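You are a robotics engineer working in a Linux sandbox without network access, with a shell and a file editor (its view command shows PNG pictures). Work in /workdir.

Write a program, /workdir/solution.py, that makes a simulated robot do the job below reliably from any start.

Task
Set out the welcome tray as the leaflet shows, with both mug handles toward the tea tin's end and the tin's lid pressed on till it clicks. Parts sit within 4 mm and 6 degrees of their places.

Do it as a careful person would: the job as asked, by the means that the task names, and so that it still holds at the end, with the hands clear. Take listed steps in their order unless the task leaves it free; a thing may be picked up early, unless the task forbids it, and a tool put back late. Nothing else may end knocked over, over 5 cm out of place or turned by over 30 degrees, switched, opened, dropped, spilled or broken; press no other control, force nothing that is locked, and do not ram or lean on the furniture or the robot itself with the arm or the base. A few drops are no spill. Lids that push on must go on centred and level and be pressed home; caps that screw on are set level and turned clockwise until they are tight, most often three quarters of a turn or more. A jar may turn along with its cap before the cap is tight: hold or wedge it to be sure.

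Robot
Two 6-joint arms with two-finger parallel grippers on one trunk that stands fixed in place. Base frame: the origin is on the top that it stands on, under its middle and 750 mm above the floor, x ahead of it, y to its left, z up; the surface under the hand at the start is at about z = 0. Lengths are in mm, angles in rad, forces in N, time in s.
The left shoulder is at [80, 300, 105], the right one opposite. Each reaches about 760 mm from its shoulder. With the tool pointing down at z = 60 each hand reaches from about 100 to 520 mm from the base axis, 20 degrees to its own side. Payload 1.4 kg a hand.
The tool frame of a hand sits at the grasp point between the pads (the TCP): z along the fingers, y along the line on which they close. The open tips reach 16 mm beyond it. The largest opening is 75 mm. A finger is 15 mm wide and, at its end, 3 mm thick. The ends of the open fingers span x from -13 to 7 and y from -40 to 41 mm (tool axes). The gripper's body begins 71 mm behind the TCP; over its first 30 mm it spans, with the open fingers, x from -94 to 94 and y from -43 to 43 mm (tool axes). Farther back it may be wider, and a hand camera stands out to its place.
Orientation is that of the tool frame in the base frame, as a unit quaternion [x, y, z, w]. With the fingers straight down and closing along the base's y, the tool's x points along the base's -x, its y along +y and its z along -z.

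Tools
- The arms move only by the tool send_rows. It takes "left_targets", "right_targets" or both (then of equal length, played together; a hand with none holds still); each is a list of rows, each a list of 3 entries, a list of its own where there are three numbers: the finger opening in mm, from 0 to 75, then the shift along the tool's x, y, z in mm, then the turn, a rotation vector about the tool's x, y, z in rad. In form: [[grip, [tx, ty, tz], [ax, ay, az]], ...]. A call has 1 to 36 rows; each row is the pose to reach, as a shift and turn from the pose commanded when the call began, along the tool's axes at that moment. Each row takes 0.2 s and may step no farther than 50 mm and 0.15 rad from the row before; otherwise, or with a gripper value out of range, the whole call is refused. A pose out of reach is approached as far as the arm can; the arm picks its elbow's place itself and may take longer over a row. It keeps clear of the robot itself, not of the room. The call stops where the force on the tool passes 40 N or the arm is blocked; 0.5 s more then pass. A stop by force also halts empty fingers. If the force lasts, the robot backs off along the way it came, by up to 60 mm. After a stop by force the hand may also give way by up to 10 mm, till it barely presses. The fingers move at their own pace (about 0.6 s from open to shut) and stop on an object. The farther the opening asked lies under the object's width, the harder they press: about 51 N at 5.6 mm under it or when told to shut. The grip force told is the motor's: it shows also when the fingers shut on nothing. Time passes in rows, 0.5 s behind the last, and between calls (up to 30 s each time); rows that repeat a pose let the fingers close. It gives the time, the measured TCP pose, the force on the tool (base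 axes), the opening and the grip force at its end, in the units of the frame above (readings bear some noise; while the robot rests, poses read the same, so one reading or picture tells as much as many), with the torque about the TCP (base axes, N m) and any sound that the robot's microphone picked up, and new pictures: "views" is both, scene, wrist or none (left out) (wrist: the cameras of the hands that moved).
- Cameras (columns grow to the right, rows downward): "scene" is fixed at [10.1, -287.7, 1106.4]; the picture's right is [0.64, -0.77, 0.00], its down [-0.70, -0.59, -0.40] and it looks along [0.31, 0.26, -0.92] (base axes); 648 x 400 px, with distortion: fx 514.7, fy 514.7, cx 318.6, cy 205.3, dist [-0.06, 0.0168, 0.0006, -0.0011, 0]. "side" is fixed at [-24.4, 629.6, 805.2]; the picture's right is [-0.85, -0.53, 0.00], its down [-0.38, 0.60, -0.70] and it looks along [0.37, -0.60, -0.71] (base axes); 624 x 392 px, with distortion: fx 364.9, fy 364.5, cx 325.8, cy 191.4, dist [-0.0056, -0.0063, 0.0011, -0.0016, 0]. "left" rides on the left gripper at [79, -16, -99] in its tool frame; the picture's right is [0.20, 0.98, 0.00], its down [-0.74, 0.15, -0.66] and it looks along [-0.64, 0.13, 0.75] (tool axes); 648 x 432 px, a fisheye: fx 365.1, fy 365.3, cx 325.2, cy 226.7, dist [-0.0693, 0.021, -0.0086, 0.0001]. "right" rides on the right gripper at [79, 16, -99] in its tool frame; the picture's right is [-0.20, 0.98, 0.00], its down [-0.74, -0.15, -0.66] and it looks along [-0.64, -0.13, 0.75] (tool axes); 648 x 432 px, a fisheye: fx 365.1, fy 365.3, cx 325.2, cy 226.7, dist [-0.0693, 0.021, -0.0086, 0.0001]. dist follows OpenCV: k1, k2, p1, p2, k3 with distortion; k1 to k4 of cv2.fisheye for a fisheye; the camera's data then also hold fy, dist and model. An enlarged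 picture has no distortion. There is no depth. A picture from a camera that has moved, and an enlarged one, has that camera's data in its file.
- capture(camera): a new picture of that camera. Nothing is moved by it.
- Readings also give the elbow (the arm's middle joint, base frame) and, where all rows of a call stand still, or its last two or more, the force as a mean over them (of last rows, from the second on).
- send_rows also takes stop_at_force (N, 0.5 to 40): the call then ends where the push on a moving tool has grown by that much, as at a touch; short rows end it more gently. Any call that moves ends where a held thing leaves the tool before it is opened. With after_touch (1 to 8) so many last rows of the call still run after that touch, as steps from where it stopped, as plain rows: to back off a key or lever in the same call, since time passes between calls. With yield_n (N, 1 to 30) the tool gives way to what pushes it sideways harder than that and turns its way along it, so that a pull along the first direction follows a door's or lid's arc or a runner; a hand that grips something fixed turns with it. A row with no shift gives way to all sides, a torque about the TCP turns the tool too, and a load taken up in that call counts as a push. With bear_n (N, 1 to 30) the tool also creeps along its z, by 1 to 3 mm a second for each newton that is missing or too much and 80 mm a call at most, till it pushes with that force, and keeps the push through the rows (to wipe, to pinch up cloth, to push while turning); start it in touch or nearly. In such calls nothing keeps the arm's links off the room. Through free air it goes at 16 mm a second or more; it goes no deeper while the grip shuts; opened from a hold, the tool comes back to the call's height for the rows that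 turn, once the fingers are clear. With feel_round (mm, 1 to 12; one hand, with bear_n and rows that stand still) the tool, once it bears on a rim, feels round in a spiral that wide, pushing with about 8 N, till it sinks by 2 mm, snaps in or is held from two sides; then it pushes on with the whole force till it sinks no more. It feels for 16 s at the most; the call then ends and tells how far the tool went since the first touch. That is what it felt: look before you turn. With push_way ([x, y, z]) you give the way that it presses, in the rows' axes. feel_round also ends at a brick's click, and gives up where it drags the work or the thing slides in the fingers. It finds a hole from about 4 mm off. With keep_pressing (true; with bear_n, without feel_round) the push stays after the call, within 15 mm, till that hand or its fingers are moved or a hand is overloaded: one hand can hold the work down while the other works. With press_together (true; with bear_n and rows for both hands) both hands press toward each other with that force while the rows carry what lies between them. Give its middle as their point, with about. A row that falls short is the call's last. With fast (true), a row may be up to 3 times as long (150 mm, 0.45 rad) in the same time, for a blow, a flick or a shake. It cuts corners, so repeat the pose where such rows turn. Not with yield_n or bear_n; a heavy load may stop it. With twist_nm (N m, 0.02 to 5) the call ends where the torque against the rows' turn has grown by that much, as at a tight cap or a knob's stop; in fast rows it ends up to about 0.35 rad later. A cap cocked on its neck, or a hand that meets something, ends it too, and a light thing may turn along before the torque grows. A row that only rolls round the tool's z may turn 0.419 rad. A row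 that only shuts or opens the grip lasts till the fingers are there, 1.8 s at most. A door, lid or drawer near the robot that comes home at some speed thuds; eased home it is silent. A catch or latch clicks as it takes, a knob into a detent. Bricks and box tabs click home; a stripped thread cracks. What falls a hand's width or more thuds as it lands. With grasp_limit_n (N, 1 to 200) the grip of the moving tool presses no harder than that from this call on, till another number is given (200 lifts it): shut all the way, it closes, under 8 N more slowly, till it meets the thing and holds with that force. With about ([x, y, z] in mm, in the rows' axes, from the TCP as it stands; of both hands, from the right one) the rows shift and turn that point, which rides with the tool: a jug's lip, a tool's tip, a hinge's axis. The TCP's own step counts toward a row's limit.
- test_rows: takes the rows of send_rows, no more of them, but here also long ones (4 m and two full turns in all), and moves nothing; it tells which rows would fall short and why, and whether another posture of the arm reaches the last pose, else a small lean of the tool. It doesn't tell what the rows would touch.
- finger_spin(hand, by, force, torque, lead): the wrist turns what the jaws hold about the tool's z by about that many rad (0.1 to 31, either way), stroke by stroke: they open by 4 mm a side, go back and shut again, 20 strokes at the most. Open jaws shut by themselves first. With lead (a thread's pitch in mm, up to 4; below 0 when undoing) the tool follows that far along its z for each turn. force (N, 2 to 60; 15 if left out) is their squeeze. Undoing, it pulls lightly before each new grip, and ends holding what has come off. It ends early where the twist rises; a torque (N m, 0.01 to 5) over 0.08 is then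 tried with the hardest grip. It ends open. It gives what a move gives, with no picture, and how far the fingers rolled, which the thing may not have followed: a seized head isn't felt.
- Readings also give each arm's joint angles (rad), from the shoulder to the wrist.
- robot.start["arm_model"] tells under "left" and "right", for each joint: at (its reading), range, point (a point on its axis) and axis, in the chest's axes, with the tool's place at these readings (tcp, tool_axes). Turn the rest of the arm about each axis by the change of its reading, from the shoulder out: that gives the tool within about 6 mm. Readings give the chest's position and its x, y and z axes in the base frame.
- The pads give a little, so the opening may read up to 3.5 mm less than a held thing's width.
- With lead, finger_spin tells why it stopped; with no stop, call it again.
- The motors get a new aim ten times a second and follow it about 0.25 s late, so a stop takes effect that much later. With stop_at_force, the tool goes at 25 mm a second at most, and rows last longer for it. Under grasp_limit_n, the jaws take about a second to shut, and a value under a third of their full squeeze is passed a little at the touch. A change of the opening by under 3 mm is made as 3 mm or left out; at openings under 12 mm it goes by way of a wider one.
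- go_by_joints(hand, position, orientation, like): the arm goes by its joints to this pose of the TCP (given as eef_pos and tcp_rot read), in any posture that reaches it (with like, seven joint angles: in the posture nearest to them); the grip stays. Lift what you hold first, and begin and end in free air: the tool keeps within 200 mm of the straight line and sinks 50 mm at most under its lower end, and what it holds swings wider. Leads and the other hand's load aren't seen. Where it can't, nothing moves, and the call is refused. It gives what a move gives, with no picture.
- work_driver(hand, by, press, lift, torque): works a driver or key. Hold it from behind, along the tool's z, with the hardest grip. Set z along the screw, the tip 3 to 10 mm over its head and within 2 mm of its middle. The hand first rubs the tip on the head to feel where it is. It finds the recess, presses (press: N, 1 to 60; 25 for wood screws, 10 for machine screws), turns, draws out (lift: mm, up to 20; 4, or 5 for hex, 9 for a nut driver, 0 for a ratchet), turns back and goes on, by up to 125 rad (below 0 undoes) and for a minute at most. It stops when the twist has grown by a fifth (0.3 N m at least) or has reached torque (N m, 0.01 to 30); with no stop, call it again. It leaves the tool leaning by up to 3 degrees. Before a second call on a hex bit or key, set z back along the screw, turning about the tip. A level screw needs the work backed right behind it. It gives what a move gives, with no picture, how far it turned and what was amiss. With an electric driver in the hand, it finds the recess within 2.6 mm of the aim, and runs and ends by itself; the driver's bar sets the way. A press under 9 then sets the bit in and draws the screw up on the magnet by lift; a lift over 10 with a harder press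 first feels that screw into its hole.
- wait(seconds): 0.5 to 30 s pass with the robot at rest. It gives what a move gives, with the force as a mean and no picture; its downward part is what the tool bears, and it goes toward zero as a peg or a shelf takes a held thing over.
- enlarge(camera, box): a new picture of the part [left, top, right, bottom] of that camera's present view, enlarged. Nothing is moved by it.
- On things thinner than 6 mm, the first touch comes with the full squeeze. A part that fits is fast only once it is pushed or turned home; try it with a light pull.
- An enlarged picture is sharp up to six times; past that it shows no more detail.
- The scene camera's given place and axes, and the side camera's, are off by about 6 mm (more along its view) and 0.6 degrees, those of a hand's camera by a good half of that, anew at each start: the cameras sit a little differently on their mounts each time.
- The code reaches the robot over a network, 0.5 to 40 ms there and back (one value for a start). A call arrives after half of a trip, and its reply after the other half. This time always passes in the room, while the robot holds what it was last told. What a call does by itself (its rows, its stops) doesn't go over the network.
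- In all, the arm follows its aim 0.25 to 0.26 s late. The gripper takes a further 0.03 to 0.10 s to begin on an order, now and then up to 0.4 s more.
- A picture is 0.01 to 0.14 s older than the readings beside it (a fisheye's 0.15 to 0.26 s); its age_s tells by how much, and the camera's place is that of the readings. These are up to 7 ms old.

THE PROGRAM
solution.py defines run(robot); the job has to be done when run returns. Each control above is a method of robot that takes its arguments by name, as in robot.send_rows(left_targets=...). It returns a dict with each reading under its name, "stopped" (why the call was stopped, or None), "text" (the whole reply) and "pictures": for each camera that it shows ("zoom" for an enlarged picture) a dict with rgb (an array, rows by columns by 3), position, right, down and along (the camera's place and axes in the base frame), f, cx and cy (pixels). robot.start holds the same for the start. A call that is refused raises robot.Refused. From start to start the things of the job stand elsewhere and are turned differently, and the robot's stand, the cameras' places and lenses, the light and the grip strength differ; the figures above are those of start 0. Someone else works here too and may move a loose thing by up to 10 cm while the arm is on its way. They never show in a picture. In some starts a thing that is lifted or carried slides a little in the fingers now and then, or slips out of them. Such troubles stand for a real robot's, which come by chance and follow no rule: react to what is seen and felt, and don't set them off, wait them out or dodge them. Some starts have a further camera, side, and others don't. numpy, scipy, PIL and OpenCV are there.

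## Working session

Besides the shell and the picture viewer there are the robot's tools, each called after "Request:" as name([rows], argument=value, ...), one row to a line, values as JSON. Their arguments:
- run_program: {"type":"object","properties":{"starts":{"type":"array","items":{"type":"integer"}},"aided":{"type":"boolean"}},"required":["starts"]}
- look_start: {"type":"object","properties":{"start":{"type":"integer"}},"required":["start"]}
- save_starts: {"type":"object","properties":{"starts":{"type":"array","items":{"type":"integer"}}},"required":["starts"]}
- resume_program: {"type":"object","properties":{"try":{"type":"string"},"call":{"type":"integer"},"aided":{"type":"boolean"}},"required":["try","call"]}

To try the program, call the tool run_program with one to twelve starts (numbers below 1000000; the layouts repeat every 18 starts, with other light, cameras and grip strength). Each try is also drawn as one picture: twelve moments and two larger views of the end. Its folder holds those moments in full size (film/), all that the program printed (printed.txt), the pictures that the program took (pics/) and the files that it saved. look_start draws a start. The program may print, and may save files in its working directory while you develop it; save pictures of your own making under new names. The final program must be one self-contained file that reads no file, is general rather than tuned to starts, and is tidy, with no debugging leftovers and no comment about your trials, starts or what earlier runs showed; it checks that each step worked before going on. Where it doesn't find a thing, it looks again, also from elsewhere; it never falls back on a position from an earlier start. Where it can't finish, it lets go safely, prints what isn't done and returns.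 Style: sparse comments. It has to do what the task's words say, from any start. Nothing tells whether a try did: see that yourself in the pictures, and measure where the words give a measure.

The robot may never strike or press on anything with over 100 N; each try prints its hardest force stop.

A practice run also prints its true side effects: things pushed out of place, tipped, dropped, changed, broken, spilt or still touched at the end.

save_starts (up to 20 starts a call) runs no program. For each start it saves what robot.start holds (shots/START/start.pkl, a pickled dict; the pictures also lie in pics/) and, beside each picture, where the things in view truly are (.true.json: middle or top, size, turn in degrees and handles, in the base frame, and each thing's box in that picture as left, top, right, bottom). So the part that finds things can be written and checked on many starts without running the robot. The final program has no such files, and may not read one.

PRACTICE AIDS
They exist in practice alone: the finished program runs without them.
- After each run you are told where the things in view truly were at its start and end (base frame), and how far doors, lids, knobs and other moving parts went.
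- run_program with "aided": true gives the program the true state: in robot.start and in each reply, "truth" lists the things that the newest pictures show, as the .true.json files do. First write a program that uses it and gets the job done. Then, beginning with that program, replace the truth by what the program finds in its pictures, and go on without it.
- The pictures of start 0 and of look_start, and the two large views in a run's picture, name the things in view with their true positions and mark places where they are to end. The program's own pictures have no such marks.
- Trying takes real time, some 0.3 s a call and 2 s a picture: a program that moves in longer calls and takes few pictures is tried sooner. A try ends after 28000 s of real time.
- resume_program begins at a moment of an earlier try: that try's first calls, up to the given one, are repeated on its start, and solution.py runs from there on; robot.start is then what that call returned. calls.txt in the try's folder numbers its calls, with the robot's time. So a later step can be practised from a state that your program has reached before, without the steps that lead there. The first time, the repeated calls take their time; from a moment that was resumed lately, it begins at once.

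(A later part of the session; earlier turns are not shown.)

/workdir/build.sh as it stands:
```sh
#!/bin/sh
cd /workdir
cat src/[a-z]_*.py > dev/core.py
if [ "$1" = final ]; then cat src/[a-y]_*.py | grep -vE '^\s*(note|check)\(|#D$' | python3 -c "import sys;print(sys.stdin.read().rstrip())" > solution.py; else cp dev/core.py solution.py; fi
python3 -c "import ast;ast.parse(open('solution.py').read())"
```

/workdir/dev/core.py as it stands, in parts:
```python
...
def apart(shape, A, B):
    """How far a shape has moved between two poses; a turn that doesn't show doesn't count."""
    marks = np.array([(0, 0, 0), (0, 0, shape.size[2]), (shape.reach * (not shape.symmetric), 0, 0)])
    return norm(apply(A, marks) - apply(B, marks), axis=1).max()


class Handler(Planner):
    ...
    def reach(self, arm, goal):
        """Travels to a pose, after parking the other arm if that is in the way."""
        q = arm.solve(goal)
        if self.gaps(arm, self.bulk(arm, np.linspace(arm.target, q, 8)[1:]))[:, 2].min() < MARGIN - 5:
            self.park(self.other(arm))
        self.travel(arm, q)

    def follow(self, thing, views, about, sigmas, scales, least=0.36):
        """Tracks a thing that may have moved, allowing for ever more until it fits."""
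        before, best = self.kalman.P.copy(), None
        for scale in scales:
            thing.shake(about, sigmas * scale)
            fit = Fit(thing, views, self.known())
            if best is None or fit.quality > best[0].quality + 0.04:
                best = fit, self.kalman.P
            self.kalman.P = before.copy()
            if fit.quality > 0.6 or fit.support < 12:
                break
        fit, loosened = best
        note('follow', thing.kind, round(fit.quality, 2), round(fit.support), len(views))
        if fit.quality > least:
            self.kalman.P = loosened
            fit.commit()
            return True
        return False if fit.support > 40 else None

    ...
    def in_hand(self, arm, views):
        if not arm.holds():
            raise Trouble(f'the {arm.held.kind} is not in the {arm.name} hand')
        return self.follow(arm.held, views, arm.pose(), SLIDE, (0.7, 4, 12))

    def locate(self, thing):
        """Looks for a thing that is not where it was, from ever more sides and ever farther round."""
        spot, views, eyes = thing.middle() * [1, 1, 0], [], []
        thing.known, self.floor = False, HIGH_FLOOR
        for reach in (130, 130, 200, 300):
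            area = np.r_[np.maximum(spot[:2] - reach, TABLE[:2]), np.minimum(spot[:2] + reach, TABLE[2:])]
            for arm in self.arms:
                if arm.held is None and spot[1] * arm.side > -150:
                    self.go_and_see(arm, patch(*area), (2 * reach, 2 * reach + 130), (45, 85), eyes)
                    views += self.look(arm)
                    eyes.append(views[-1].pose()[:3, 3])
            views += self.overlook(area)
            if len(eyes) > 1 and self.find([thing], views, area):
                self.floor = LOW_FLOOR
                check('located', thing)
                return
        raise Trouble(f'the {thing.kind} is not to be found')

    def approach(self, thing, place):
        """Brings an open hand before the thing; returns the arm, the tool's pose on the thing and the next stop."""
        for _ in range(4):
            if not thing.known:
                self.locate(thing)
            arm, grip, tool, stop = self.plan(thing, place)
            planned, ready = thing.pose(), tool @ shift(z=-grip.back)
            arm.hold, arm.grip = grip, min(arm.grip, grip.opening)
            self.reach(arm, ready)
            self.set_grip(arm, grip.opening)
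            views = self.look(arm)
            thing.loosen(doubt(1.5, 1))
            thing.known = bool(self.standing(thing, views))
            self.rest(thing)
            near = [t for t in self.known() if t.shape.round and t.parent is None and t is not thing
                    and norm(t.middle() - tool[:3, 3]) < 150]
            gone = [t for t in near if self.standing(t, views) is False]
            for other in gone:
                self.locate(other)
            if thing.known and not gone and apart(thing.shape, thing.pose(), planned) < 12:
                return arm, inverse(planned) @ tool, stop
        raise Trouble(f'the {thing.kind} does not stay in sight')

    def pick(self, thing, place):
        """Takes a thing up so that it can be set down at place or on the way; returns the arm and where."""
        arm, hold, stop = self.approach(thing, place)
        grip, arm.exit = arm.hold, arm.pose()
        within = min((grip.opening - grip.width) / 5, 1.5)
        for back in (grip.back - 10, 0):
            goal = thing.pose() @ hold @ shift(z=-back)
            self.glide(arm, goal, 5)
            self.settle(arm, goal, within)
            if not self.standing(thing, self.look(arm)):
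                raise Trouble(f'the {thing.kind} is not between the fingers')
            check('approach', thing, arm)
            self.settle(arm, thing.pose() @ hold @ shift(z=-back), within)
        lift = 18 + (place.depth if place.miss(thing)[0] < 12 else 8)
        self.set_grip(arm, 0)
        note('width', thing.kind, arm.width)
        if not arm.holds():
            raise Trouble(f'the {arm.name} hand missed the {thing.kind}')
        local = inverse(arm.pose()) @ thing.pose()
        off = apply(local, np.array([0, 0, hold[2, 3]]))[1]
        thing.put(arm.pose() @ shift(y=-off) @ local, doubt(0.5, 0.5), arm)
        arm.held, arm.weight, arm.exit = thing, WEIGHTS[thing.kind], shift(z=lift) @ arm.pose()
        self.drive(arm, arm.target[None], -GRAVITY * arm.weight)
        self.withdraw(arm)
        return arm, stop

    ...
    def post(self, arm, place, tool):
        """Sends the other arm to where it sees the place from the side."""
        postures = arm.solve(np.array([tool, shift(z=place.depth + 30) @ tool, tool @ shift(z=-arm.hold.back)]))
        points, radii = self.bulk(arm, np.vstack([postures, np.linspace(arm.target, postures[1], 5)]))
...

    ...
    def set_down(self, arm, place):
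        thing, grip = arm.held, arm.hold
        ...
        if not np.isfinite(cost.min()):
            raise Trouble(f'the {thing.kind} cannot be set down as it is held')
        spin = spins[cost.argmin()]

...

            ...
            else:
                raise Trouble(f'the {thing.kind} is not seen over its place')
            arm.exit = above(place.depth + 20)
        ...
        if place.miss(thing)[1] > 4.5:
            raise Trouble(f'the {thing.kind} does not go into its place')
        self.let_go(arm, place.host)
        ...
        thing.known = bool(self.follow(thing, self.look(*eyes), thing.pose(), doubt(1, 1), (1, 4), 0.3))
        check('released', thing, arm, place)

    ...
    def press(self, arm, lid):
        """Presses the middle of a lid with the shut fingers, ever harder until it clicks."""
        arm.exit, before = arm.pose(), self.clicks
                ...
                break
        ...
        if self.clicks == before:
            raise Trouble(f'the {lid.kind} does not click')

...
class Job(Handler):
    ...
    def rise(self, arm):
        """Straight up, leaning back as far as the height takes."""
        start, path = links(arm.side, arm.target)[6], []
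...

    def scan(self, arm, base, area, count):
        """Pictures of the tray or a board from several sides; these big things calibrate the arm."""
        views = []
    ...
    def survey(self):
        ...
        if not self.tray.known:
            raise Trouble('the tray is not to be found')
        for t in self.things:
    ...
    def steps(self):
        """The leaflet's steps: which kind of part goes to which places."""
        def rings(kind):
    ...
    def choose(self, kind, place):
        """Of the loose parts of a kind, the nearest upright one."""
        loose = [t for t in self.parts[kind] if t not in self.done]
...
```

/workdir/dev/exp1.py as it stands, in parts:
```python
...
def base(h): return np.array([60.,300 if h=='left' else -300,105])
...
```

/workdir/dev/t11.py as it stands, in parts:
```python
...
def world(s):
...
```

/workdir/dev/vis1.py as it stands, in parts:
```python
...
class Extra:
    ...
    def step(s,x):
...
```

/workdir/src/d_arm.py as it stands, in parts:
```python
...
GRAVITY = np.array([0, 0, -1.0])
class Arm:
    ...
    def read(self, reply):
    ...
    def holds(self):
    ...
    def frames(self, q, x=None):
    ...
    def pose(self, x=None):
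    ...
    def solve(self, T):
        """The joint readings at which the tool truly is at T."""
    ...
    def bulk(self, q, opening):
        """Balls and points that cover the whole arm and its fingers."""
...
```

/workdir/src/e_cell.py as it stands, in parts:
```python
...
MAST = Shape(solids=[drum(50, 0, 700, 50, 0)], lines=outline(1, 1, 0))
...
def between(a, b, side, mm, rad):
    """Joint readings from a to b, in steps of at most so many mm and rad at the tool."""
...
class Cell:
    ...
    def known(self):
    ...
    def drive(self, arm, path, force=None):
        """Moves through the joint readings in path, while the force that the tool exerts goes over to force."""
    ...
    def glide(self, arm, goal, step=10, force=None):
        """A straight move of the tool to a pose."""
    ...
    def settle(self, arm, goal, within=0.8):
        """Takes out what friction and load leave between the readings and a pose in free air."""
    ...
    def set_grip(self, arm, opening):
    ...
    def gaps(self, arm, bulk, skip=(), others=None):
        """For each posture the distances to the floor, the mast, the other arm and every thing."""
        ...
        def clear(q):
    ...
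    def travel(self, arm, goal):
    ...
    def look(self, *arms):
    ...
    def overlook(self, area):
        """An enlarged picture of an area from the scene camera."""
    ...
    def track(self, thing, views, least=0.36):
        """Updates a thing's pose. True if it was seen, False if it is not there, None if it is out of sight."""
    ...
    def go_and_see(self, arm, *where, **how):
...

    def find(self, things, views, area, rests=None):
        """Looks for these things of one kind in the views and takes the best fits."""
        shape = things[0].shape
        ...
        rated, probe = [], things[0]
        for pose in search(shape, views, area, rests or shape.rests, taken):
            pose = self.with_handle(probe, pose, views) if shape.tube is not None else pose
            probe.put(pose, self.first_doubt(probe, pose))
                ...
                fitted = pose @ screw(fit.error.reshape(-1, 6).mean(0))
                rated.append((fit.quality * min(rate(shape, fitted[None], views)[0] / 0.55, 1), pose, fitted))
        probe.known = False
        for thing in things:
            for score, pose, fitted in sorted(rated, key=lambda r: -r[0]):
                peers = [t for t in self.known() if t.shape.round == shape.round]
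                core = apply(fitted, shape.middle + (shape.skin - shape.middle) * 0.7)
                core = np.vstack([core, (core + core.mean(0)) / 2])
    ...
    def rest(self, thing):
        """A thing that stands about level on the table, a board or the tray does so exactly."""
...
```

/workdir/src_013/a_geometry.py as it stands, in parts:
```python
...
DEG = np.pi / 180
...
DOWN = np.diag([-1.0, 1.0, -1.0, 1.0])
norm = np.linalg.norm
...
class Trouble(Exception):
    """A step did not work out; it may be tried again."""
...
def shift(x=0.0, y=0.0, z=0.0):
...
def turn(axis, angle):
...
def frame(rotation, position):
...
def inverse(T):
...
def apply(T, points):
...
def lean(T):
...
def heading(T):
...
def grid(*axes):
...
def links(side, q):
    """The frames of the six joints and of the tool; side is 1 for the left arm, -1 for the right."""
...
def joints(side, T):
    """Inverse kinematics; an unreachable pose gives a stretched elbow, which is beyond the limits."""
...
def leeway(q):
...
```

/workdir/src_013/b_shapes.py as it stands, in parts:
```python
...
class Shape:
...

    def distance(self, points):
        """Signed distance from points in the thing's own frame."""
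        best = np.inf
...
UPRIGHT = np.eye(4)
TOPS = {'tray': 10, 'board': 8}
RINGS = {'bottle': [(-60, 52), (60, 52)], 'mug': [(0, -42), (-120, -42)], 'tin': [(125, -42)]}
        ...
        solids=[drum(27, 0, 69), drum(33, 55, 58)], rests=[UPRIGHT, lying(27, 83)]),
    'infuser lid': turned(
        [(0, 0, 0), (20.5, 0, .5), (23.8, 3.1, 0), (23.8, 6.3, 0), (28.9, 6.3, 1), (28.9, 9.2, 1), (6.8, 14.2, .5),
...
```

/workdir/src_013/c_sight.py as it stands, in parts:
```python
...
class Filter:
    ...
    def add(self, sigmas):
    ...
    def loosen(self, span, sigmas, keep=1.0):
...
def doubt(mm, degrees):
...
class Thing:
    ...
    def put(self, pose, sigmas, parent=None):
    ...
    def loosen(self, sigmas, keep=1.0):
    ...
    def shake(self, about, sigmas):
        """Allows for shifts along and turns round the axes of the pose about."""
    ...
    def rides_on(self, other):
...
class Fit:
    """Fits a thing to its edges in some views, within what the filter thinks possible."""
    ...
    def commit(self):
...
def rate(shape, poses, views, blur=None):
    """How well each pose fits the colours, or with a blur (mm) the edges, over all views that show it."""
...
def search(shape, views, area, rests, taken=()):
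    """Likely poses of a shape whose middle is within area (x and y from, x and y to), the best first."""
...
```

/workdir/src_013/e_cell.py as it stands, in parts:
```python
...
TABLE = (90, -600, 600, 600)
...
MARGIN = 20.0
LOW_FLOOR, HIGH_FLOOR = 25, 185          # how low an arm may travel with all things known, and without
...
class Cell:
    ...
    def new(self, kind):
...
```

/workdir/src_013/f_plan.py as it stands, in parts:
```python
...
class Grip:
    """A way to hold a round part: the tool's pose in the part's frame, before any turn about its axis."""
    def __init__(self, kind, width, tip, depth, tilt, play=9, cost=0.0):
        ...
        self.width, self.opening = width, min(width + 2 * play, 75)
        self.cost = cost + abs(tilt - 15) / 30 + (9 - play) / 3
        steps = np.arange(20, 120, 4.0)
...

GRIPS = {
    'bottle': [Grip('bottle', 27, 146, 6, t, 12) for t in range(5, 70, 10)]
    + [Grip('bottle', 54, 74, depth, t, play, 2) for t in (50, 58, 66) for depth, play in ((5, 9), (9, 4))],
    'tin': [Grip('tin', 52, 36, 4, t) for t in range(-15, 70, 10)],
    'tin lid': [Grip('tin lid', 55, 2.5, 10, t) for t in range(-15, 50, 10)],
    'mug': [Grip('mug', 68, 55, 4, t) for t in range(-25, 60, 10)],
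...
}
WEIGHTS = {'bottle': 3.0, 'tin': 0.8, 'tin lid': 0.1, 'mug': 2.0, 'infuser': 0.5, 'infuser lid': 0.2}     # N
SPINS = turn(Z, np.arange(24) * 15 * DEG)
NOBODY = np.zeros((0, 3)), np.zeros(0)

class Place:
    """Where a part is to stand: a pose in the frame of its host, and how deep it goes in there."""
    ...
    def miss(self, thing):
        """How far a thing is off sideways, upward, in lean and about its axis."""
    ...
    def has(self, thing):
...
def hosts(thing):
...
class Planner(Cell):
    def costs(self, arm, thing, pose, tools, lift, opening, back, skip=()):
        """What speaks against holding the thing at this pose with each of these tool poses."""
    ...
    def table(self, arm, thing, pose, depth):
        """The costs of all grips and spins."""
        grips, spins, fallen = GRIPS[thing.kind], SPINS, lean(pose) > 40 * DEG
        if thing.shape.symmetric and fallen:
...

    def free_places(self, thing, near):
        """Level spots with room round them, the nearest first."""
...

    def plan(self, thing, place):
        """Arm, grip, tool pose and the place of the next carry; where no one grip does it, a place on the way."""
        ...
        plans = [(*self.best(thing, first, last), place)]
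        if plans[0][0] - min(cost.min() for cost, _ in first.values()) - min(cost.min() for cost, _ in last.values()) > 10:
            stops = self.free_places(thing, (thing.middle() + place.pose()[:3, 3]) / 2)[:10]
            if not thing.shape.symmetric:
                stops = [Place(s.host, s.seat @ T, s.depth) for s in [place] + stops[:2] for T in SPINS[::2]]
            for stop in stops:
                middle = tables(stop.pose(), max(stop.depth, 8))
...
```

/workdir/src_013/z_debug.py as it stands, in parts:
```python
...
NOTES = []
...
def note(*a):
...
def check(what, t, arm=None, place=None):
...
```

```bash
cd /workdir && cat > src/g_hand.py <<'E'
# ---------------------------------------------------------------- finding, picking and placing

NUDGE = np.array([1, 1, 0.1, 0.002, 0.002, 0.02])
SLIDE = np.array([1, 0.2, 1, 0.004, 0.02, 0.01])


def patch(x0, y0, x1, y1, z=20):
    return grid(np.linspace(x0, x1, 5), np.linspace(y0, y1, 5), [z])


def around(spot, reach):
    return np.r_[np.maximum(spot[:2] - reach, TABLE[:2]), np.minimum(spot[:2] + reach, TABLE[2:])]


def hoop(pose, radius, *heights):
    return np.vstack([apply(pose @ SPINS[::3], np.array([radius, 0.0, z])) for z in heights])


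def apart(shape, A, B):
    """How far a shape has moved between two poses; a turn that doesn't show doesn't count."""
    marks = np.array([(0, 0, 0), (0, 0, shape.size[2]), (shape.reach * (not shape.symmetric), 0, 0)])
    return norm(apply(A, marks) - apply(B, marks), axis=1).max()


class Handler(Planner):
    def park(self, arm):
        self.travel(arm, joints(arm.side, shift(250, 330 * arm.side, 260) @ turn(Y, -0.6) @ DOWN))

    def reach(self, arm, goal):
        """Travels to a pose, after parking the other arm if that is in the way."""
        q, fresh = arm.solve(goal), set(self.fresh)
        if self.gaps(arm, self.bulk(arm, np.linspace(arm.target, q, 8)[1:]))[:, 2].min() < MARGIN - 5:
            self.park(self.other(arm))
            self.fresh = fresh
        self.travel(arm, q)

    # -- keeping track

    def follow(self, thing, views, about, sigmas, scales, least=0.36):
        """Tracks a thing that may have moved, allowing for ever more until it fits.

        True if it was seen, False if it is not there, None if it is out of sight.
        """
        before, best = self.kalman.P.copy(), None
        for scale in scales:
            thing.shake(about, sigmas * scale)
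            fit = Fit(thing, views, self.known())
            if best is None or fit.quality > best[0].quality + 0.04:
                best = fit, self.kalman.P
            self.kalman.P = before.copy()
            if fit.quality > 0.6 or fit.support < 12:
                break
        fit, loosened = best
        note('follow', thing.kind, round(fit.quality, 2), round(fit.support), len(views))
        if fit.quality > least:
            self.kalman.P = loosened
            fit.commit()
            return True
        return False if fit.support > 40 and fit.quality < least - 0.08 else None

    def standing(self, thing, views):
        if thing.parent is not None:
            return self.follow(thing, views, thing.pose(), NUDGE, (0.2, 1.5))
        twist = [1, 1, 1, 1, 1, 50 / thing.shape.reach]
        return self.follow(thing, views, shift(*thing.pose()[:3, 3]), NUDGE * twist, (0.3, 5))

    def in_hand(self, arm, views):
        if not arm.holds():
            raise Trouble(f'the {arm.held.kind} is not in the {arm.name} hand')
        return self.follow(arm.held, views, arm.pose(), SLIDE, (0.7, 4, 12))

    def inspect(self, spot, views):
        """Checks that the loose parts round a spot are where they were."""
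        views = views + self.overlook(around(spot, 190))
        for thing in self.loose():
            if thing.known and norm((thing.middle() - spot)[:2]) < 260:
                seen = self.standing(thing, views)
                thing.known = seen is not False
                if seen:
                    self.fresh.add(thing)
                if not seen: check('UNSEEN' if seen is None else 'GONE', thing)  #D

    def locate(self, thing, hints=()):
        """Looks for a thing that is not where it was, from ever more sides, farther round and in more poses."""
        spot, views, eyes = thing.middle(), [], []
        thing.put(thing.pose(), doubt(0, 0))
        last, thing.known = thing.anchor, False
        for turn_, reach in enumerate((130, 130, 200, 300, 1000)):
            area = around(spot, reach)
            for arm in self.arms:
                part = np.clip(area, -np.inf, [520, 60, 520, 60]) if arm.side < 0 else np.clip(area, [0, -60, 0, -60], 520)
                if arm.held is None and part[3] - part[1] > 60:
                    far = min(2 * reach, 380)
                    self.go_and_see(arm, patch(*part), (far, far + 130), (45, 85), eyes)
                    views += self.look(arm)
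                    eyes.append(views[-1].pose()[:3, 3])
            views += self.overlook(area)
            rests = thing.shape.rests + [thing.shape.tipped(t) for t in (25, 50, 70, 110, 180) if turn_ and thing.shape.round]
            if len(eyes) > 1 and self.find([thing], views[-7:], area, rests, [last, *hints]):
                check('located', thing)
                return
            thing.anchor = last
        raise Trouble(f'the {thing.kind} is not to be found')

    # -- picking

    def approach(self, thing, place):
        """Brings an open hand before the thing; returns the arm, the tool's pose on the thing and the next stop."""
        for _ in range(4):
            for other in self.loose():
                if not other.known and norm(other.middle() - thing.middle()) < 260:
                    self.locate(other, [place.pose()] * (other is thing))
            arm, grip, tool, stop = self.plan(thing, place)
            planned, missing = thing.pose(), len(self.known())
            arm.hold, arm.grip = grip, min(arm.grip, grip.opening)
            self.reach(arm, tool @ shift(z=-grip.back))
            self.set_grip(arm, grip.opening)
            thing.put(planned, doubt(1.5, 1)) if thing.parent is not None else thing.loosen(doubt(1.5, 1))
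            self.inspect(thing.middle(), self.look(arm))
            thing.known = thing in self.fresh
            self.rest(thing)
            if len(self.known()) == missing and apart(thing.shape, thing.pose(), planned) < 12:
                return arm, inverse(planned) @ tool, stop
        raise Trouble(f'the {thing.kind} does not stay in sight')

    def pick(self, thing, place):
        """Takes a thing up so that it can be set down at place or on the way; returns the arm and where."""
        arm, hold, stop = self.approach(thing, place)
        grip, arm.exit = arm.hold, arm.pose()
        within = min((grip.opening - grip.width) / 5, 1.5)
        for back in (grip.back - 10, 0):
            goal = thing.pose() @ hold @ shift(z=-back)
            self.glide(arm, goal, 5)
            self.settle(arm, goal, within)
            if not self.standing(thing, self.look(arm)):
                raise Trouble(f'the {thing.kind} is not between the fingers')
            check('approach', thing, arm)
            self.settle(arm, thing.pose() @ hold @ shift(z=-back), within)
        lift = 18 + (place.depth if place.miss(thing)[0] < 12 else 8)
        self.set_grip(arm, 0)
        note('width', thing.kind, arm.width)
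        if not arm.holds():
            raise Trouble(f'the {arm.name} hand missed the {thing.kind}')
        local = inverse(arm.pose()) @ thing.pose()
        off = apply(local, np.array([0, 0, hold[2, 3]]))[1]
        thing.put(arm.pose() @ shift(y=-off) @ local, doubt(0.5, 0.5), arm)
        arm.held, arm.weight, arm.exit = thing, WEIGHTS[thing.kind], shift(z=lift) @ arm.pose()
        self.drive(arm, arm.target[None], -GRAVITY * arm.weight)
        self.withdraw(arm)
        return arm, stop

    def withdraw(self, arm):
        if arm.exit is not None:
            goal, arm.exit = arm.exit, None
            self.glide(arm, goal, 5, force=-GRAVITY * arm.weight)

    # -- placing

    def post(self, arm, place, tool):
        """Sends the other arm to where it sees the place from the side."""
        postures = arm.solve(np.array([tool, shift(z=place.depth + 30) @ tool, tool @ shift(z=-arm.hold.back)]))
        points, radii = self.bulk(arm, np.vstack([postures, np.linspace(arm.target, postures[1], 5)]))
        targets = hoop(place.pose(), arm.held.shape.size[0] / 2 + 3, place.depth - 4, place.depth + 14)
        eye = (tool @ inverse(arm.pose()) @ arm.camera.pose())[:3, 3]
        return self.go_and_see(self.other(arm), targets, (170, 380), (22, 55), [eye, 2 * targets.mean(0) - eye],
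                               (points.reshape(-1, 3), np.tile(radii, len(points))), (postures[0], arm.width))

    def watch(self, arm, place, views):
        """Follows the held thing and its place; true if both were seen."""
        seen = self.in_hand(arm, views)
        found = [self.standing(host, views) for host in hosts(place.host)[::-1]]
        if found and found[0] is False:
            self.withdraw(arm)
            self.locate(hosts(place.host)[-1])
            raise Trouble('the tray has moved')
        return seen and (not found or found[-1])

    def spin_at(self, arm, place):
        """The best turn about its axis for the held thing at a place, or None if the hand doesn't fit there."""
        spins = SPINS if arm.held.shape.symmetric else SPINS[:1]
        tools = place.pose() @ spins @ inverse(arm.held.pose()) @ arm.pose()
        cost = self.costs(arm, arm.held, place.pose(), tools, place.depth + 18, arm.hold.opening, arm.hold.back)
        return spins[cost.argmin()] if np.isfinite(cost.min()) else None

    def set_down(self, arm, place):
        thing, spin = arm.held, self.spin_at(arm, place)
        if spin is None:
            raise Trouble(f'the {thing.kind} cannot be set down as it is held')

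        def above(height):
            return shift(z=height) @ place.pose() @ spin @ inverse(thing.pose()) @ arm.pose()

        eyes = self.arms if place.host is not None and self.post(arm, place, above(0)) else [arm]
        views = self.look(*eyes)
        self.watch(arm, place, views)
        self.inspect(thing.middle(), views)
        check('lifted', thing, arm)
        self.reach(arm, above(place.depth + 20))
        for height, within in ((20, 2.5), (5, 1)):
            for _ in range(4):
                self.settle(arm, above(place.depth + height), within)
                seen = self.watch(arm, place, self.look(*eyes))
                check('hover', thing, arm, place)
                if seen and apart(thing.shape, thing.pose(), shift(z=place.depth + height) @ place.pose()) < height / 2:
                    break
            else:
                raise Trouble(f'the {thing.kind} is not seen over its place')
            arm.exit = above(place.depth + 20)
            self.glide(arm, above(place.depth + 5), 5)
        self.settle(arm, above(place.depth + 5), 0.7)
        if place.depth > 20:
            self.glide(arm, above(place.depth - 12), 2.5)
            self.in_hand(arm, self.look(*eyes))
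            if place.miss(thing)[0] > 6 or place.miss(thing)[1] > place.depth - 5:
                raise Trouble(f'the {thing.kind} catches on the rim')
        self.glide(arm, above(1), 2.5)
        self.glide(arm, above(0), force=3 * GRAVITY)
        self.in_hand(arm, self.look(*eyes))
        check('down', thing, arm, place)
        if place.miss(thing)[1] > 4.5:
            raise Trouble(f'the {thing.kind} does not go into its place')
        self.let_go(arm, place.host)
        thing.known = bool(self.follow(thing, self.look(*eyes), thing.pose(), doubt(1, 1), (1, 4), 0.27))
        check('released', thing, arm, place)

    def let_go(self, arm, host=None):
        thing = arm.held
        arm.way *= 0
        self.drive(arm, arm.q[None], np.zeros(3))
        thing.put(thing.pose(), doubt(0.5, 0.5), host)
        arm.held, arm.weight, arm.exit = None, 0.0, arm.pose() @ shift(z=-arm.hold.back)
        self.set_grip(arm, arm.hold.opening)
        self.withdraw(arm)

    def deliver(self, arm, place):
        """Sets the held thing down at its place or, failing that twice, at a free spot."""
        def places():
            yield from (place, place)
            spots = self.free_places(arm.held, arm.held.middle())[:12]
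            stops = [stop for spot in spots for stop in self.postures(arm.held, spot)]
            yield from itertools.islice((stop for stop in stops if self.spin_at(arm, stop) is not None), 3)

        for stop in places():
            self.attempt(self.set_down, arm, stop)
            if arm.held is None:
                return
        raise Trouble(f'the {arm.held.kind} cannot be set down')

    def press(self, arm, lid):
        """Presses the middle of a lid with the shut fingers, ever harder until it clicks."""
        arm.exit = arm.pose()
        tips = grid((-3, 7.6), [0], [16])
        arm.spot = tips[apply(arm.exit, tips)[:, 2].argmin()]
        tin = lid.parent.pose()
        top = apply(tin, np.array([0, 0, lid.shape.size[2] + (inverse(tin) @ lid.pose())[2, 3]]))
        goal = shift(*top - apply(arm.exit, arm.spot)) @ arm.exit
        self.set_grip(arm, 0)
        self.glide(arm, shift(z=5) @ goal, 5)
        self.settle(arm, shift(z=5) @ goal, 1)
        self.glide(arm, goal, 2.5)
        for force in range(6, 47, 5):
            self.drive(arm, np.tile(arm.target, (3, 1)), force * GRAVITY)
            if self.clicks:
                break
        note('press', force, arm.pose()[:3, 3] - goal[:3, 3])
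        self.drive(arm, np.tile(arm.target, (4, 1)), np.zeros(3))
        self.withdraw(arm)
        if not self.clicks:
            raise Trouble(f'the {lid.kind} does not click')

    # -- setbacks

    def attempt(self, step, *arguments):
        """Runs a step; after a setback it frees the hands and returns False."""
        try:
            step(*arguments)
            return True
        except Trouble as trouble:
            print(trouble)
            note('TROUBLE', trouble)
        for arm in self.arms:
            try:
                self.recover(arm)
            except Trouble as trouble:
                print(trouble)
        return False

    def recover(self, arm):
        """Notes what has been lost and takes the hand out of whatever it was in."""
        thing = arm.held
        if thing is not None and not arm.holds():
            thing.put(shift(*thing.middle()[:2], TOPS['tray']), doubt(0, 0))
            thing.known, arm.held, arm.weight = False, None, 0.0
            self.drive(arm, arm.target[None], np.zeros(3))
        elif thing is None and arm.exit is not None and arm.width > 5:
            self.set_grip(arm, arm.hold.opening)
        self.withdraw(arm)

    def lay_down(self, arm):
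        """Lowers the held thing till it meets whatever is under it, and lets go."""
        for _ in range(100):
            skin = apply(arm.held.pose(), arm.held.shape.skin)
            under = [t.shape.distance(apply(inverse(t.pose()), skin)).min() for t in self.known() if not t.rides_on(arm)]
            gap = min(skin[:, 2].min(), *under, 20)
            if gap < 2:
                break
            self.glide(arm, shift(z=-gap) @ arm.frames(arm.target)[6], 4)
        self.let_go(arm)


E
cat > src/h_job.py <<'E'
# ---------------------------------------------------------------- the job

class Job(Handler):
    def __init__(self, robot):
        super().__init__(robot)
        self.tray, self.leaflet = self.new('tray'), self.new('leaflet')
        self.boards = [self.new('board'), self.new('board')]
        counts = {'bottle': 2, 'tin': 1, 'tin lid': 1, 'infuser lid': 2, 'mug': 2, 'infuser': 2}
        self.parts = {kind: [self.new(kind) for _ in range(n)] for kind, n in counts.items()}
        self.done = {}

    def rise(self, arm):
        """Straight up, leaning back as far as the height takes."""
        start, path = links(arm.side, arm.target)[6], []
        azimuth = turn(Z, arm.target[0])
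        for up in np.linspace(0, max(240 - start[2, 3], 1), 9)[1:]:
            tips = azimuth @ turn(Y, -np.linspace(up / 250, 1, 30)) @ inverse(azimuth)
            q = joints(arm.side, shift(*start[:3, 3] + [0, 0, up]) @ tips @ frame(start[:3, :3], [0, 0, 0]))
            if (leeway(q) > 0.05).any():
                path.append(q[(leeway(q) > 0.05).argmax()])
        stops = [arm.target] + path
        self.drive(arm, np.vstack([between(a, b, arm.side, 25, 0.1) for a, b in zip(stops, stops[1:])]))

    def scan(self, arm, base, area, count):
        """Pictures of the tray or a board from several sides; these big things calibrate the arm."""
        views = []
        for _ in range(count):
            corner = base.shape.size[:2] / 2 + 25
            targets = apply(base.pose(), patch(*-corner, *corner)) if base.known else patch(*area)
            self.go_and_see(arm, targets, (270, 430), (45, 85), [v.pose()[:3, 3] for v in views])
            views += self.look(arm)
            self.track(arm.jaws, views[-1:])
            if not base.known:
                self.find([base], views[-1:], area)
            for thing in sorted([self.tray, *self.boards], key=lambda t: t is not base):
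                if thing.known:
                    self.track(thing, views[-1:])
        return views

    def survey(self):
        for move in (self.rise, self.park):
            for arm in self.arms:
                self.attempt(move, arm)
        middle, sides = (180, -260, 470, 260), [(200, 170, 490, 520), (200, -520, 490, -170)]
        views = self.overlook((150, -320, 720, 320))
        self.find([self.tray], views, middle)
        for arm, board, area in zip(self.arms, self.boards, sides):
            views += self.scan(arm, self.tray, middle, 3)
            views += self.overlook(np.add(area, (-60, -70, 60, 70)))
            self.find([board], views[-4:], area)
            views += self.scan(arm, board, area, 3)
            self.attempt(self.park, arm)
        for turn_ in range(3):
            if not self.leaflet.known:
                self.find([self.leaflet], views, (450, -260, 700, 260))
            for kind, parts in self.parts.items():
                missing = [t for t in parts if not t.known]
                if missing:
                    self.find(missing, views, TABLE, None if turn_ or kind == 'bottle' else [UPRIGHT])
            if all(t.known for t in self.things) or turn_ == 2:
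                break
            for arm, board, area in zip(self.arms, self.boards, sides):
                views += self.scan(arm, board, area, 2) + self.scan(arm, self.tray, middle, 1)
                self.attempt(self.park, arm)
        if not self.tray.known:
            raise Trouble('the tray is not to be found')
        for t in self.things: check('survey', t)  #D
        self.floor = LOW_FLOOR

    def steps(self):
        """The leaflet's steps: which kind of part goes to which places."""
        def rings(kind):
            places = [Place(self.tray, shift(x, y, TOPS['tray']), 11) for x, y in RINGS[kind]]
            source = np.mean([t.middle() for t in self.parts[kind]], 0)
            return kind, sorted(places, key=lambda p: -norm(p.pose()[:3, 3] - source))

        def onto(kind, host, height, depth):
            return kind, [Place(t, shift(z=height), depth) for t in self.done if t.kind == host]

        yield rings('bottle')
        yield rings('tin')
        yield onto('tin lid', 'tin', 60.5, 9.5)
        yield rings('mug')
        yield onto('infuser', 'mug', 30, 55)
        yield onto('infuser lid', 'infuser', 62.7, 7)

    def choose(self, kind, place):
        """Of the loose parts of a kind, the nearest upright one."""
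        loose = [t for t in self.parts[kind] if t not in self.done]
        return min(loose, key=lambda t: norm(t.middle() - place.pose()[:3, 3]) + 200 * lean(t.pose()))

    def sits(self, thing, place):
        return self.clicks > 0 if thing.kind == 'tin lid' else place.has(thing)

    def carry(self, thing, place):
        if not thing.known:
            self.locate(thing, [place.pose()])
        if not self.sits(thing, place):
            arm, stop = self.pick(thing, place)
            self.deliver(arm, stop)
            if thing.kind == 'tin lid' and not self.clicks and place.has(thing):
                self.press(arm, thing)

    def fill(self, thing, place):
        for _ in range(7):
            self.attempt(self.carry, thing, place)
            if any(arm.held for arm in self.arms):
                break
            if self.sits(thing, place):
                spin = turn(Z, heading(inverse(place.pose()) @ thing.pose()))
                middle = (thing if place.has(thing) else place).pose()[:2, 3]
                thing.put(frame((place.pose() @ spin)[:3, :3], [*middle, place.pose()[2, 3]]),
                          np.array([0.7, 0.7, 0.5, 0.003, 0.003, 0.02]), place.host)
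                self.done[thing] = place
                return
        self.done.pop(thing, None)
        raise Trouble(f'the {thing.kind} does not get to its place')

    def review(self):
        """Looks over the finished tray from both sides; returns the parts that are not as they should be."""
        views = []
        for arm in self.arms:
            self.attempt(self.park, self.other(arm))
            self.go_and_see(arm, np.array([t.middle() for t in self.done]), (250, 400), (35, 70))
            views += self.look(arm)
            self.standing(self.tray, views[-1:])
        amiss = []
        for thing, place in self.done.items():
            if thing.kind != 'tin lid':
                thing.known = self.follow(thing, views, thing.pose(), doubt(1, 1), (0.7, 4), 0.3) is not False
                check('review', thing, None, place)
                if not place.has(thing):
                    amiss.append(thing)
        return amiss

    def work(self):
        self.survey()
        for kind, places in self.steps():
            for place in places:
                self.fill(self.choose(kind, place), place)
        for _ in range(3):
            amiss = self.review()
            if not amiss:
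                return
            for thing in amiss:
                self.fill(thing, self.done[thing])

    def finish(self):
        """Frees and parks the hands and tells what is not done."""
        for arm in self.arms:
            if arm.held is not None:
                self.attempt(self.lay_down, arm)
            self.attempt(self.park, arm)
        undone = [t.kind for parts in self.parts.values() for t in parts if t not in self.done]
        print('Not in place: ' + ', '.join(undone) if undone else 'The tray is set out.')


def run(robot):
    job = Job(robot)
    job.attempt(job.work)
    job.finish()


E
cat dev/t11.py
```

```text
from rp import *
def world(s):
    r=R();r.start=pickle.load(open(f'shots/{s}/start.pkl','rb'));j=Job(r);j.floor=25;T=truth(s);used=[]
    for t in j.things:
        for x in T:
            if x['name'].endswith(NAME[t.kind]) and not any(norm(np.subtract(x['centre'],u))<3 for u in used):
                c=np.array(x['centre']);used.append(c);Rm=turn(Z,x['yaw']*DEG);mid=t.shape.middle*[0,0,1]
                if t.kind=='mug': mid=np.array([15,0,42.5])
                if t.kind=='tray': mid=np.array([0,0,11])
                if t.kind=='leaflet': Rm=turn(Z,(x['yaw']+90)*DEG)@turn(Y,-59*DEG);c=c-[22,0,0]
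                elif x['tilt']>60: Rm=turn(Z,(90 if x['tilt']>85 else -90)*DEG)@turn(Y,x['tilt']*DEG)
                elif x['tilt']: Rm=turn(Z,-90*DEG)@turn(Y,x['tilt']*DEG)
                t.put(shift(*c)@Rm@shift(*-mid),doubt(0,0));break
    return j
if __name__=='__main__':
  for s in map(int,sys.argv[1:]):
    j=world(s);print('==',s,[t.kind for t in j.things if not t.known])
    for kind,places in j.steps():
        for p in places:
            t=j.choose(kind,p);t0=time.time()
            try: j.plan(t,p)
            except Trouble as e: print(e)
            t.put(p.pose(),doubt(0,0),p.host);j.done[t]=p
    print('\n'.join(n[2:] for n in NOTES if 'bottle' in n or float(n.split(' left')[0].split(' right')[0].split()[-1])>7));NOTES.clear()
```

```bash
cd /workdir && cat > dev/sub.py <<'E'
def sub(path, a, b):
    path='/workdir/src/'+path
    s=open(path).read()
    assert s.count(a)==1, (path,a,s.count(a))
    open(path,'w').write(s.replace(a,b))
E
python3 - <<'E'
import sys;sys.path.insert(0,'dev')
from sub import sub
sub('b_shapes.py','''    def distance(self, points):
''','''    def tipped(self, degrees):
        T = turn(Y, degrees * DEG)
        return shift(z=-apply(T, self.fixed[:, :3])[:, 2].min()) @ T

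    def distance(self, points):
''')
sub('e_cell.py','''    def find(self, things, views, area, rests=None):
        """Looks for these things of one kind in the views and takes the best fits."""''','''    def find(self, things, views, area, rests=None, hints=()):
        """Looks for these things of one kind in the views, and at the poses in hints, and takes the best fits."""''')
sub('e_cell.py','''        for pose in search(shape, views, area, rests or shape.rests, taken):
''','''        for k, pose in enumerate([*hints, *search(shape, views, area, rests or shape.rests, taken)]):
''')
sub('e_cell.py','''                rated.append((fit.quality * min(rate(shape, fitted[None], views)[0] / 0.55, 1), pose, fitted))
''','''                score = fit.quality * min(rate(shape, fitted[None], views)[0] / 0.55, 1)
                rated.append((score, pose, fitted, k < len(hints)))
''')
sub('e_cell.py','''            for score, pose, fitted in sorted(rated, key=lambda r: -r[0]):
                peers = [t for t in self.known() if t.shape.round == shape.round]
''','''            for score, pose, fitted, hinted in sorted(rated, key=lambda r: -r[0]):
                peers = [t for t in self.known() if (t.shape is shape if hinted else t.shape.round == shape.round)]
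''')
sub('e_cell.py','''                    if thing.known:
                        self.rest(thing)
''','''                    if thing.known:
                        note('found', thing.kind, round(score, 2), hinted, [round(r[0], 2) for r in rated])
                        self.rest(thing)
''')
s=open('src/f_plan.py').read()
a=s.index('    def free_places(self');b=s.index('    def plan(self')
s=s[:a]+'''    def free_spots(self, thing, near, radius):
        """Level spots with room round them, the nearest first."""
        spots = grid(np.arange(160, 461, 20), np.arange(-440, 441, 20), [0])
        good = MAST.distance(spots + [0, 0, 50]) > radius + 40
        for other in self.known():
            local = apply(inverse(other.pose()), spots + [0, 0, 12])
            inside = (other.shape.size[:2] / 2 - np.abs(local[:, :2])).min(1)
            if other.kind == 'board':
                good &= np.abs(inside) > radius + 8
                spots[inside > 0, 2] = TOPS['board']
            elif not other.rides_on(thing):
                good &= other.shape.distance(local) > radius + (15 if other.kind == 'tray' else 38)
        spots = spots[good]
        chosen = []
        for spot in spots[np.argsort(norm(spots[:, :2] - near[:2], axis=1))]:
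            if all(norm(spot - c) > 45 for c in chosen):
                chosen.append(spot)
        return chosen

    def stops(self, thing, near):
        """Places to put a thing by: upright or, if it has fallen, also lying another way."""
        shape, T = thing.shape, thing.pose()
        spots = self.free_spots(thing, near, shape.size[0] / 2)
        seats = [shift(*s) for s in spots[:10]] if shape.symmetric else [shift(*s) @ R for s in spots[:3] for R in SPINS[::2]]
        if lean(T) > FALLEN and len(shape.rests) > 1:
            flat = shape.rests[1] @ turn(Z, np.arctan2(T[2, 1], -T[2, 0]))
            flat = shift(*-apply(flat, shape.middle)[:2]) @ flat
            seats += [shift(*s) @ R @ flat for s in self.free_spots(thing, near, shape.size[2] / 2)[:3] for R in SPINS[2::4]]
        return [Place(None, seat, 0) for seat in seats]

'''+s[b:]
open('src/f_plan.py','w').write(s)
sub('f_plan.py','''        if plans[0][0] - min(cost.min() for cost, _ in first.values()) - min(cost.min() for cost, _ in last.values()) > 10:
            stops = self.free_places(thing, (thing.middle() + place.pose()[:3, 3]) / 2)[:10]
            if not thing.shape.symmetric:
                stops = [Place(s.host, s.seat @ T, s.depth) for s in [place] + stops[:2] for T in SPINS[::2]]
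''','''        if plans[0][0] > 10 + sum(min(cost.min() for cost, _ in table.values()) for table in (first, last)):
            stops = self.stops(thing, (thing.middle() + place.pose()[:3, 3]) / 2)
            if not thing.shape.symmetric:
                stops += [Place(place.host, place.seat @ R, place.depth) for R in SPINS[2::2]]
''')
sub('f_plan.py',"lean(pose) > 40 * DEG","lean(pose) > FALLEN")
sub('f_plan.py',"NOBODY =","FALLEN = 40 * DEG\nNOBODY =")
sub('g_hand.py','''            spots = self.free_places(arm.held, arm.held.middle())[:12]
            stops = [stop for spot in spots for stop in self.postures(arm.held, spot)]
''','''            stops = self.stops(arm.held, arm.held.middle())
''')
E
./build.sh; cat dev/rp.py | head -30; cat > dev/t15.py <<'E'
from t11 import *
# plans for fallen parts
kind=sys.argv[1];rs=np.random.default_rng(1)
for s in map(int,sys.argv[2:]):
    j=world(s)
    for k,places in j.steps():
        if k==kind: break
        for p in places:
            t=j.choose(k,p);t.put(p.pose(),doubt(0,0),p.host);j.done[t]=p
    p=places[0];t=j.choose(kind,p);home=t.middle()
    spot=j.free_spots(t,home,t.shape.size[2]/2-10)[0];out=[];t0=time.time()
    for az in range(0,360,30):
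        flat=t.shape.rests[1]@turn(Z,rs.choice([-59,59])*DEG);flat=shift(*-apply(flat,t.shape.middle)[:2])@flat
        t.put(shift(*spot)@turn(Z,az*DEG)@flat,doubt(0,0));NOTES.clear()
        try:
            arm,g,tool,stop=j.plan(t,p);c=float(NOTES[-1].split(' left')[0].split(' right')[0].split()[-1])
            out.append(f"{az}:{c:.0f}{'D' if stop is p else 'U' if lean(stop.pose())<.5 else 'L'}{GRIPS[kind].index(g)}")
        except Trouble: out.append(f'{az}:--')
    print(s,kind,spot,' '.join(out),round((time.time()-t0)/12,1),flush=True)
E
(for k in tin infuser; do python3 dev/t15.py $k 6 9 2; done) & (for k in mug bottle; do python3 dev/t15.py $k 6 9 2; done); wait
```

```text
from t10 import *
import glob
def truth(s):
    T={}
    for f in glob.glob(f'shots/{s%18}/pics/*.true.json')+glob.glob(f'shots/{s%18+18}/pics/*.true.json'):
        for t in json.load(open(f))['things']:
            if 'centre' in t: T[t['name'],tuple(t['centre'])]=t
    return list(T.values())
NAME={'tray':'welcome tray','leaflet':'tray leaflet','bottle':'mineral water bottle','tin':'tea tin','tin lid':'tin lid','mug':'infuser mug','infuser':'tea infuser','infuser lid':'infuser lid','board':'board'}
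def err(t,T):
    c=apply(t.pose(),np.array([15,0,42.5])) if t.kind=='mug' else t.middle()
    L=[x for x in T if x['name'].endswith(NAME[t.kind])]
    if not L: return np.zeros(3),0
    x=min(L,key=lambda x:norm(c-x['centre']))
    return c-x['centre'],((heading(t.pose())/DEG-x['yaw']+180)%360-180 if t.kind in('mug','tray') else lean(t.pose())/DEG-x['tilt'])
def survey(run,verbose=False,stop=None):
    start,log=pickle.load(open(f'runs/{run}/log.pkl','rb'));r=R();r.start=start;j=Job(r);V=[]
    for name,k,out in log:
        if name in('send_rows','wait'):
            q=[a.q for a in j.arms]
            for a in j.arms:
                if a.name+'_targets' in k: a.freeze()
            j.hear(out)
            for a,q0 in zip(j.arms,q):
                if a.name+'_targets' in k: a.moved(np.abs(a.q-q0).max())
        elif name=='enlarge':
            V.append(j.view(out['pictures']['zoom'],j.scene))
            if len(V)==1: j.find([j.tray],V,(180,-260,470,260))
        elif name=='capture':
            a=j.arms[k['camera']=='right'];v=j.view(out['pictures'][a.name],a.camera);a.views.append(v);V.append(v)
6 tin [ 360. -260.    8.] 0:-- 30:-- 60:24D8 90:4D8 120:4D7 150:-- 180:30D8 210:-- 240:3D7 270:3D7 300:6D8 330:-- 0.2
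9 tin [ 360. -220.    8.] 0:-- 30:-- 60:7D7 90:5D8 120:2D7 150:4D7 180:9D8 210:-- 240:9D8 270:3D7 300:5D8 330:24D8 0.2
6 mug [280. 280.   8.] 0:-- 30:-- 60:-- 90:-- 120:-- 150:-- 180:-- 210:13U8 240:7D8 270:13D8 300:-- 330:-- 0.9
2 tin [ 320. -260.    8.] 0:-- 30:-- 60:16U8 90:5D7 120:4D7 150:5D7 180:-- 210:-- 240:6D7 270:4D7 300:8D7 330:32U8 0.5
6 infuser [380. 280.   8.] 0:-- 30:-- 60:-- 90:10D7 120:33D7 150:55D0 180:16D7 210:-- 240:-- 270:-- 300:-- 330:-- 0.2
9 infuser [380. 320.   8.] 0:-- 30:-- 60:-- 90:13D7 120:26D7 150:18D5 180:-- 210:-- 240:-- 270:-- 300:-- 330:-- 0.1
2 infuser [320. 340.   8.] 0:-- 30:-- 60:-- 90:13D7 120:36D7 150:5D5 180:-- 210:-- 240:14D7 270:-- 300:11D6 330:-- 0.1
9 mug [280. 320.   8.] 0:-- 30:-- 60:-- 90:-- 120:-- 150:38U7 180:-- 210:7D7 240:12U7 270:13U8 300:48U8 330:-- 2.3
2 mug [180. 240.   0.] 0:-- 30:-- 60:-- 90:24U8 120:16U7 150:-- 180:16U7 210:22U7 240:40U8 270:-- 300:-- 330:-- 3.0Traceback (most recent call last):
  File "/workdir/dev/t15.py", line 11, in <module>
    spot=j.free_spots(t,home,t.shape.size[2]/2-10)[0];out=[];t0=time.time()
         ~~~~~~~~~~~~~~~~~~~~~~~~~~~~~~~~~~~~~~~~~^^^
IndexError: list index out of range
```

```bash
cd /workdir && python3 - <<'E'
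import sys;sys.path.insert(0,'dev')
from sub import sub
s=open('src/f_plan.py').read()
a=s.index('GRIPS = {');b=s.index('WEIGHTS =')
s=s[:a]+'''ACROSS = (-90, -72, 72, 90)
GRIPS = {
    'bottle': [Grip('bottle', 27, 146, 6, t, 12) for t in range(5, 70, 10)]
    + [Grip('bottle', 54, 74, depth, t, play, 2) for t in (50, 58, 66) for depth, play in ((5, 9), (9, 4))]
    + [Grip('bottle', 54, 66, 5, t, 9, 4) for t in (-50, *ACROSS)],
    'tin': [Grip('tin', 52, 36, 4, t) for t in range(-55, 70, 10)] + [Grip('tin', 52, 30, 5, t) for t in ACROSS],
    'tin lid': [Grip('tin lid', 55, 2.5, 10, t) for t in range(-25, 50, 10)],
    'mug': [Grip('mug', 68, 55, 4, t) for t in range(-55, 70, 10)] + [Grip('mug', 68, 40, 8, t) for t in ACROSS],
    'infuser': [Grip('infuser', 54, 60, 11, t) for t in range(-45, 70, 10)]
    + [Grip('infuser', 54, 16, 7, t) for t in (-105, -90, 90, 105)],
    'infuser lid': [Grip('infuser lid', 17, 15.5, 8, t, 12) for t in range(-25, 60, 10)],
}
'''+s[b:]
open('src/f_plan.py','w').write(s)
sub('f_plan.py',"self.cost = cost + abs(tilt - 15) / 30 + (9 - play) / 3","self.cost = cost + abs(tilt - 15) / 30 + (9 - play) / 3 + 2 * (tilt < -30)")
E
sed -i 's/spot=j.free_spots(t,home,t.shape.size\[2\]\/2-10)\[0\]/spot=j.free_spots(t,home,30)[0]/' dev/t15.py
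./build.sh; (for k in tin infuser bottle; do python3 dev/t15.py $k 6 9 2; done) > v/o1 & (for k in mug; do python3 dev/t15.py $k 6 9 2; done) > v/o2; wait; cat v/o1 v/o2
```

```text
6 tin [ 360. -280.    8.] 0:12L16 30:12L16 60:9D12 90:4D12 120:3D11 150:6D1 180:5D1 210:6D1 240:4D12 270:4D12 300:7D12 330:12L16 1.5
9 tin [ 360. -220.    8.] 0:12L16 30:12L16 60:7D11 90:5D12 120:2D11 150:4D11 180:6D1 210:6D1 240:6D1 270:3D11 300:5D12 330:12L16 1.4
2 tin [ 320. -260.    8.] 0:12L16 30:12L16 60:13L16 90:5D11 120:4D11 150:5D11 180:6D1 210:7D1 240:6D11 270:4D11 300:8D11 330:13L16 1.5
6 infuser [360. 280.   8.] 0:16L14 30:16L14 60:16L14 90:15D11 120:12D11 150:6D2 180:6D2 210:10D2 240:20L14 270:16L14 300:8D11 330:16L14 2.4
9 infuser [380. 320.   8.] 0:15L14 30:15L14 60:15L14 90:7D11 120:14D11 150:8D2 180:7D2 210:11D1 240:23D11 270:8D11 300:9D11 330:15L14 1.8
2 infuser [320. 340.   8.] 0:16L14 30:16L14 60:17L14 90:10D11 120:17L13 150:5D8 180:13D0 210:13D0 240:9D11 270:9D11 300:9D11 330:12D11 1.4
6 bottle [ 180. -240.    0.] 0:5D11 30:5D11 60:5D11 90:6D11 120:5D11 150:4D7 180:7D7 210:10D13 240:6D7 270:5D7 300:5D11 330:5D11 0.3
9 bottle [ 440. -220.    8.] 0:-- 30:-- 60:15D12 90:7D11 120:10D12 150:24U15 180:18U15 210:16U13 240:18U15 270:19U15 300:-- 330:-- 1.3
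2 bottle [ 460. -440.    0.] 0:-- 30:29D16 60:40U15 90:17U15 120:28U15 150:38U15 180:17U15 210:11D13 240:5D7 270:10D12 300:35D16 330:-- 0.9
6 mug [280. 280.   8.] 0:20L16 30:-- 60:-- 90:-- 120:22L14 150:19U2 180:16U2 210:13U11 240:7D11 270:13D11 300:14U12 330:22L16 11.3
9 mug [280. 320.   8.] 0:21L16 30:-- 60:48L16 90:21L16 120:72U0 150:24U2 180:16U1 210:7D10 240:12U10 270:13U11 300:13U12 330:46U15 10.0
2 mug [180. 240.   0.] 0:53L16 30:29U12 60:18U12 90:21U12 120:16U10 150:-- 180:16U10 210:22U10 240:20U12 270:21U0 300:-- 330:120U15 11.5
```

```bash
cd /workdir && rm -f runs/0[01][0-2]*/log.pkl && cat dev/t14.py; python3 dev/t11.py 0 1 3 8 15 17 2 13 | cut -c1-120
```

```text
from t10 import *
j,V=state('012_start7',443);arm=j.arms[1];thing=arm.held
inf=[t for t in j.done if t.kind=='infuser'][1];place=Place(inf,shift(z=62.7),7)
tools = place.pose() @ SPINS @ inverse(thing.pose()) @ arm.pose()
cost = j.costs(arm, thing, place.pose(), tools, place.depth + 18, arm.hold.opening, arm.hold.back)
goal=arm.solve(shift(z=27)@tools[cost.argmin()])
print(arm.q/DEG,goal/DEG,j.arms[0].q/DEG,j.arms[0].pose()[:3,3])
names=['floor','mast','arm']+[x.kind for x in j.known() if x is not thing];print(names)
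P=np.linspace(arm.target,goal,12);print(j.gaps(arm,j.bulk(arm,P)).round())
for k in range(6):
    t0=time.time()
    try: r=j.route(arm,goal);print(np.array(r)/DEG,arm.frames(np.array(r))[6][:,:3,3])
    except Trouble as e: print(e)
    print(time.time()-t0)
for z in (180,220):
  for x in (230,280):
    T=arm.frames(goal)[6];T=shift(x,0,z)@frame(T[:3,:3],[0,0,0]);v=arm.solve(T);print(x,z,v/DEG,leeway(v).round(2)*100)
    P=np.vstack([np.linspace(arm.target,v,8),np.linspace(v,goal,8)]);G=j.gaps(arm,j.bulk(arm,P)).round();print([(names[g.argmin()],int(g.min())) for g in G], (lean(arm.frames(P)[6]@inverse(arm.pose())@thing.pose())/DEG).max())
== 0 []
plan bottle -0.2 right direct [ 1.7  9.4 88.  47.8 -3.6 -5.2] 3
plan bottle 7.7 right direct [-44.4  34.5  82.4  63.4 -20.   41.1] 11
== 1 []
plan bottle -0.3 right direct [-10.1   5.   92.9  47.   -0.1  -0.1] 3
plan bottle 31.8 right direct [ 39.   49.3  64.3  67.2  30.8 -46.5] 12
== 3 []
plan bottle -0.6 right direct [-29.6   6.1  88.4  60.5   1.4   3.1] 2
plan bottle 20.1 right direct [ 33.   28.9 101.6  38.   36.2 -54.2] 12
== 8 []
plan bottle -0.2 right direct [-10.8  10.5  86.7  47.9  -2.7  -3.9] 3
plan bottle 23.6 right direct [ 36.7  40.9  83.6  42.2  39.7 -50.5] 12
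== 15 []
plan bottle -0.2 right direct [ 3.6  3.8 94.2 47.   2.1  3. ] 3
plan bottle 8.6 right direct [-39.3  43.3  68.6  63.  -23.1  45.8] 11
== 17 ['leaflet']
plan bottle 0.2 right direct [  8.8  -3.3 106.3  32.2  -4.3  -4.4] 4
plan bottle 7.6 right direct [-32.2  41.4  71.   63.4 -19.6  54.1] 11
== 2 []
plan bottle -0.5 right direct [ 6.1  4.1 90.6 60.4  2.6  5.6] 2
plan bottle -0.5 right direct [-9.9  2.9 91.9 60.5  3.4  7.4] 2
== 13 []
plan bottle -0.1 right direct [ 22.4  -1.9 100.1  47.1   4.2   6. ] 3
plan bottle -0.5 right direct [ 1.8  5.1 89.5 60.5 -2.6 -5.6] 2
```

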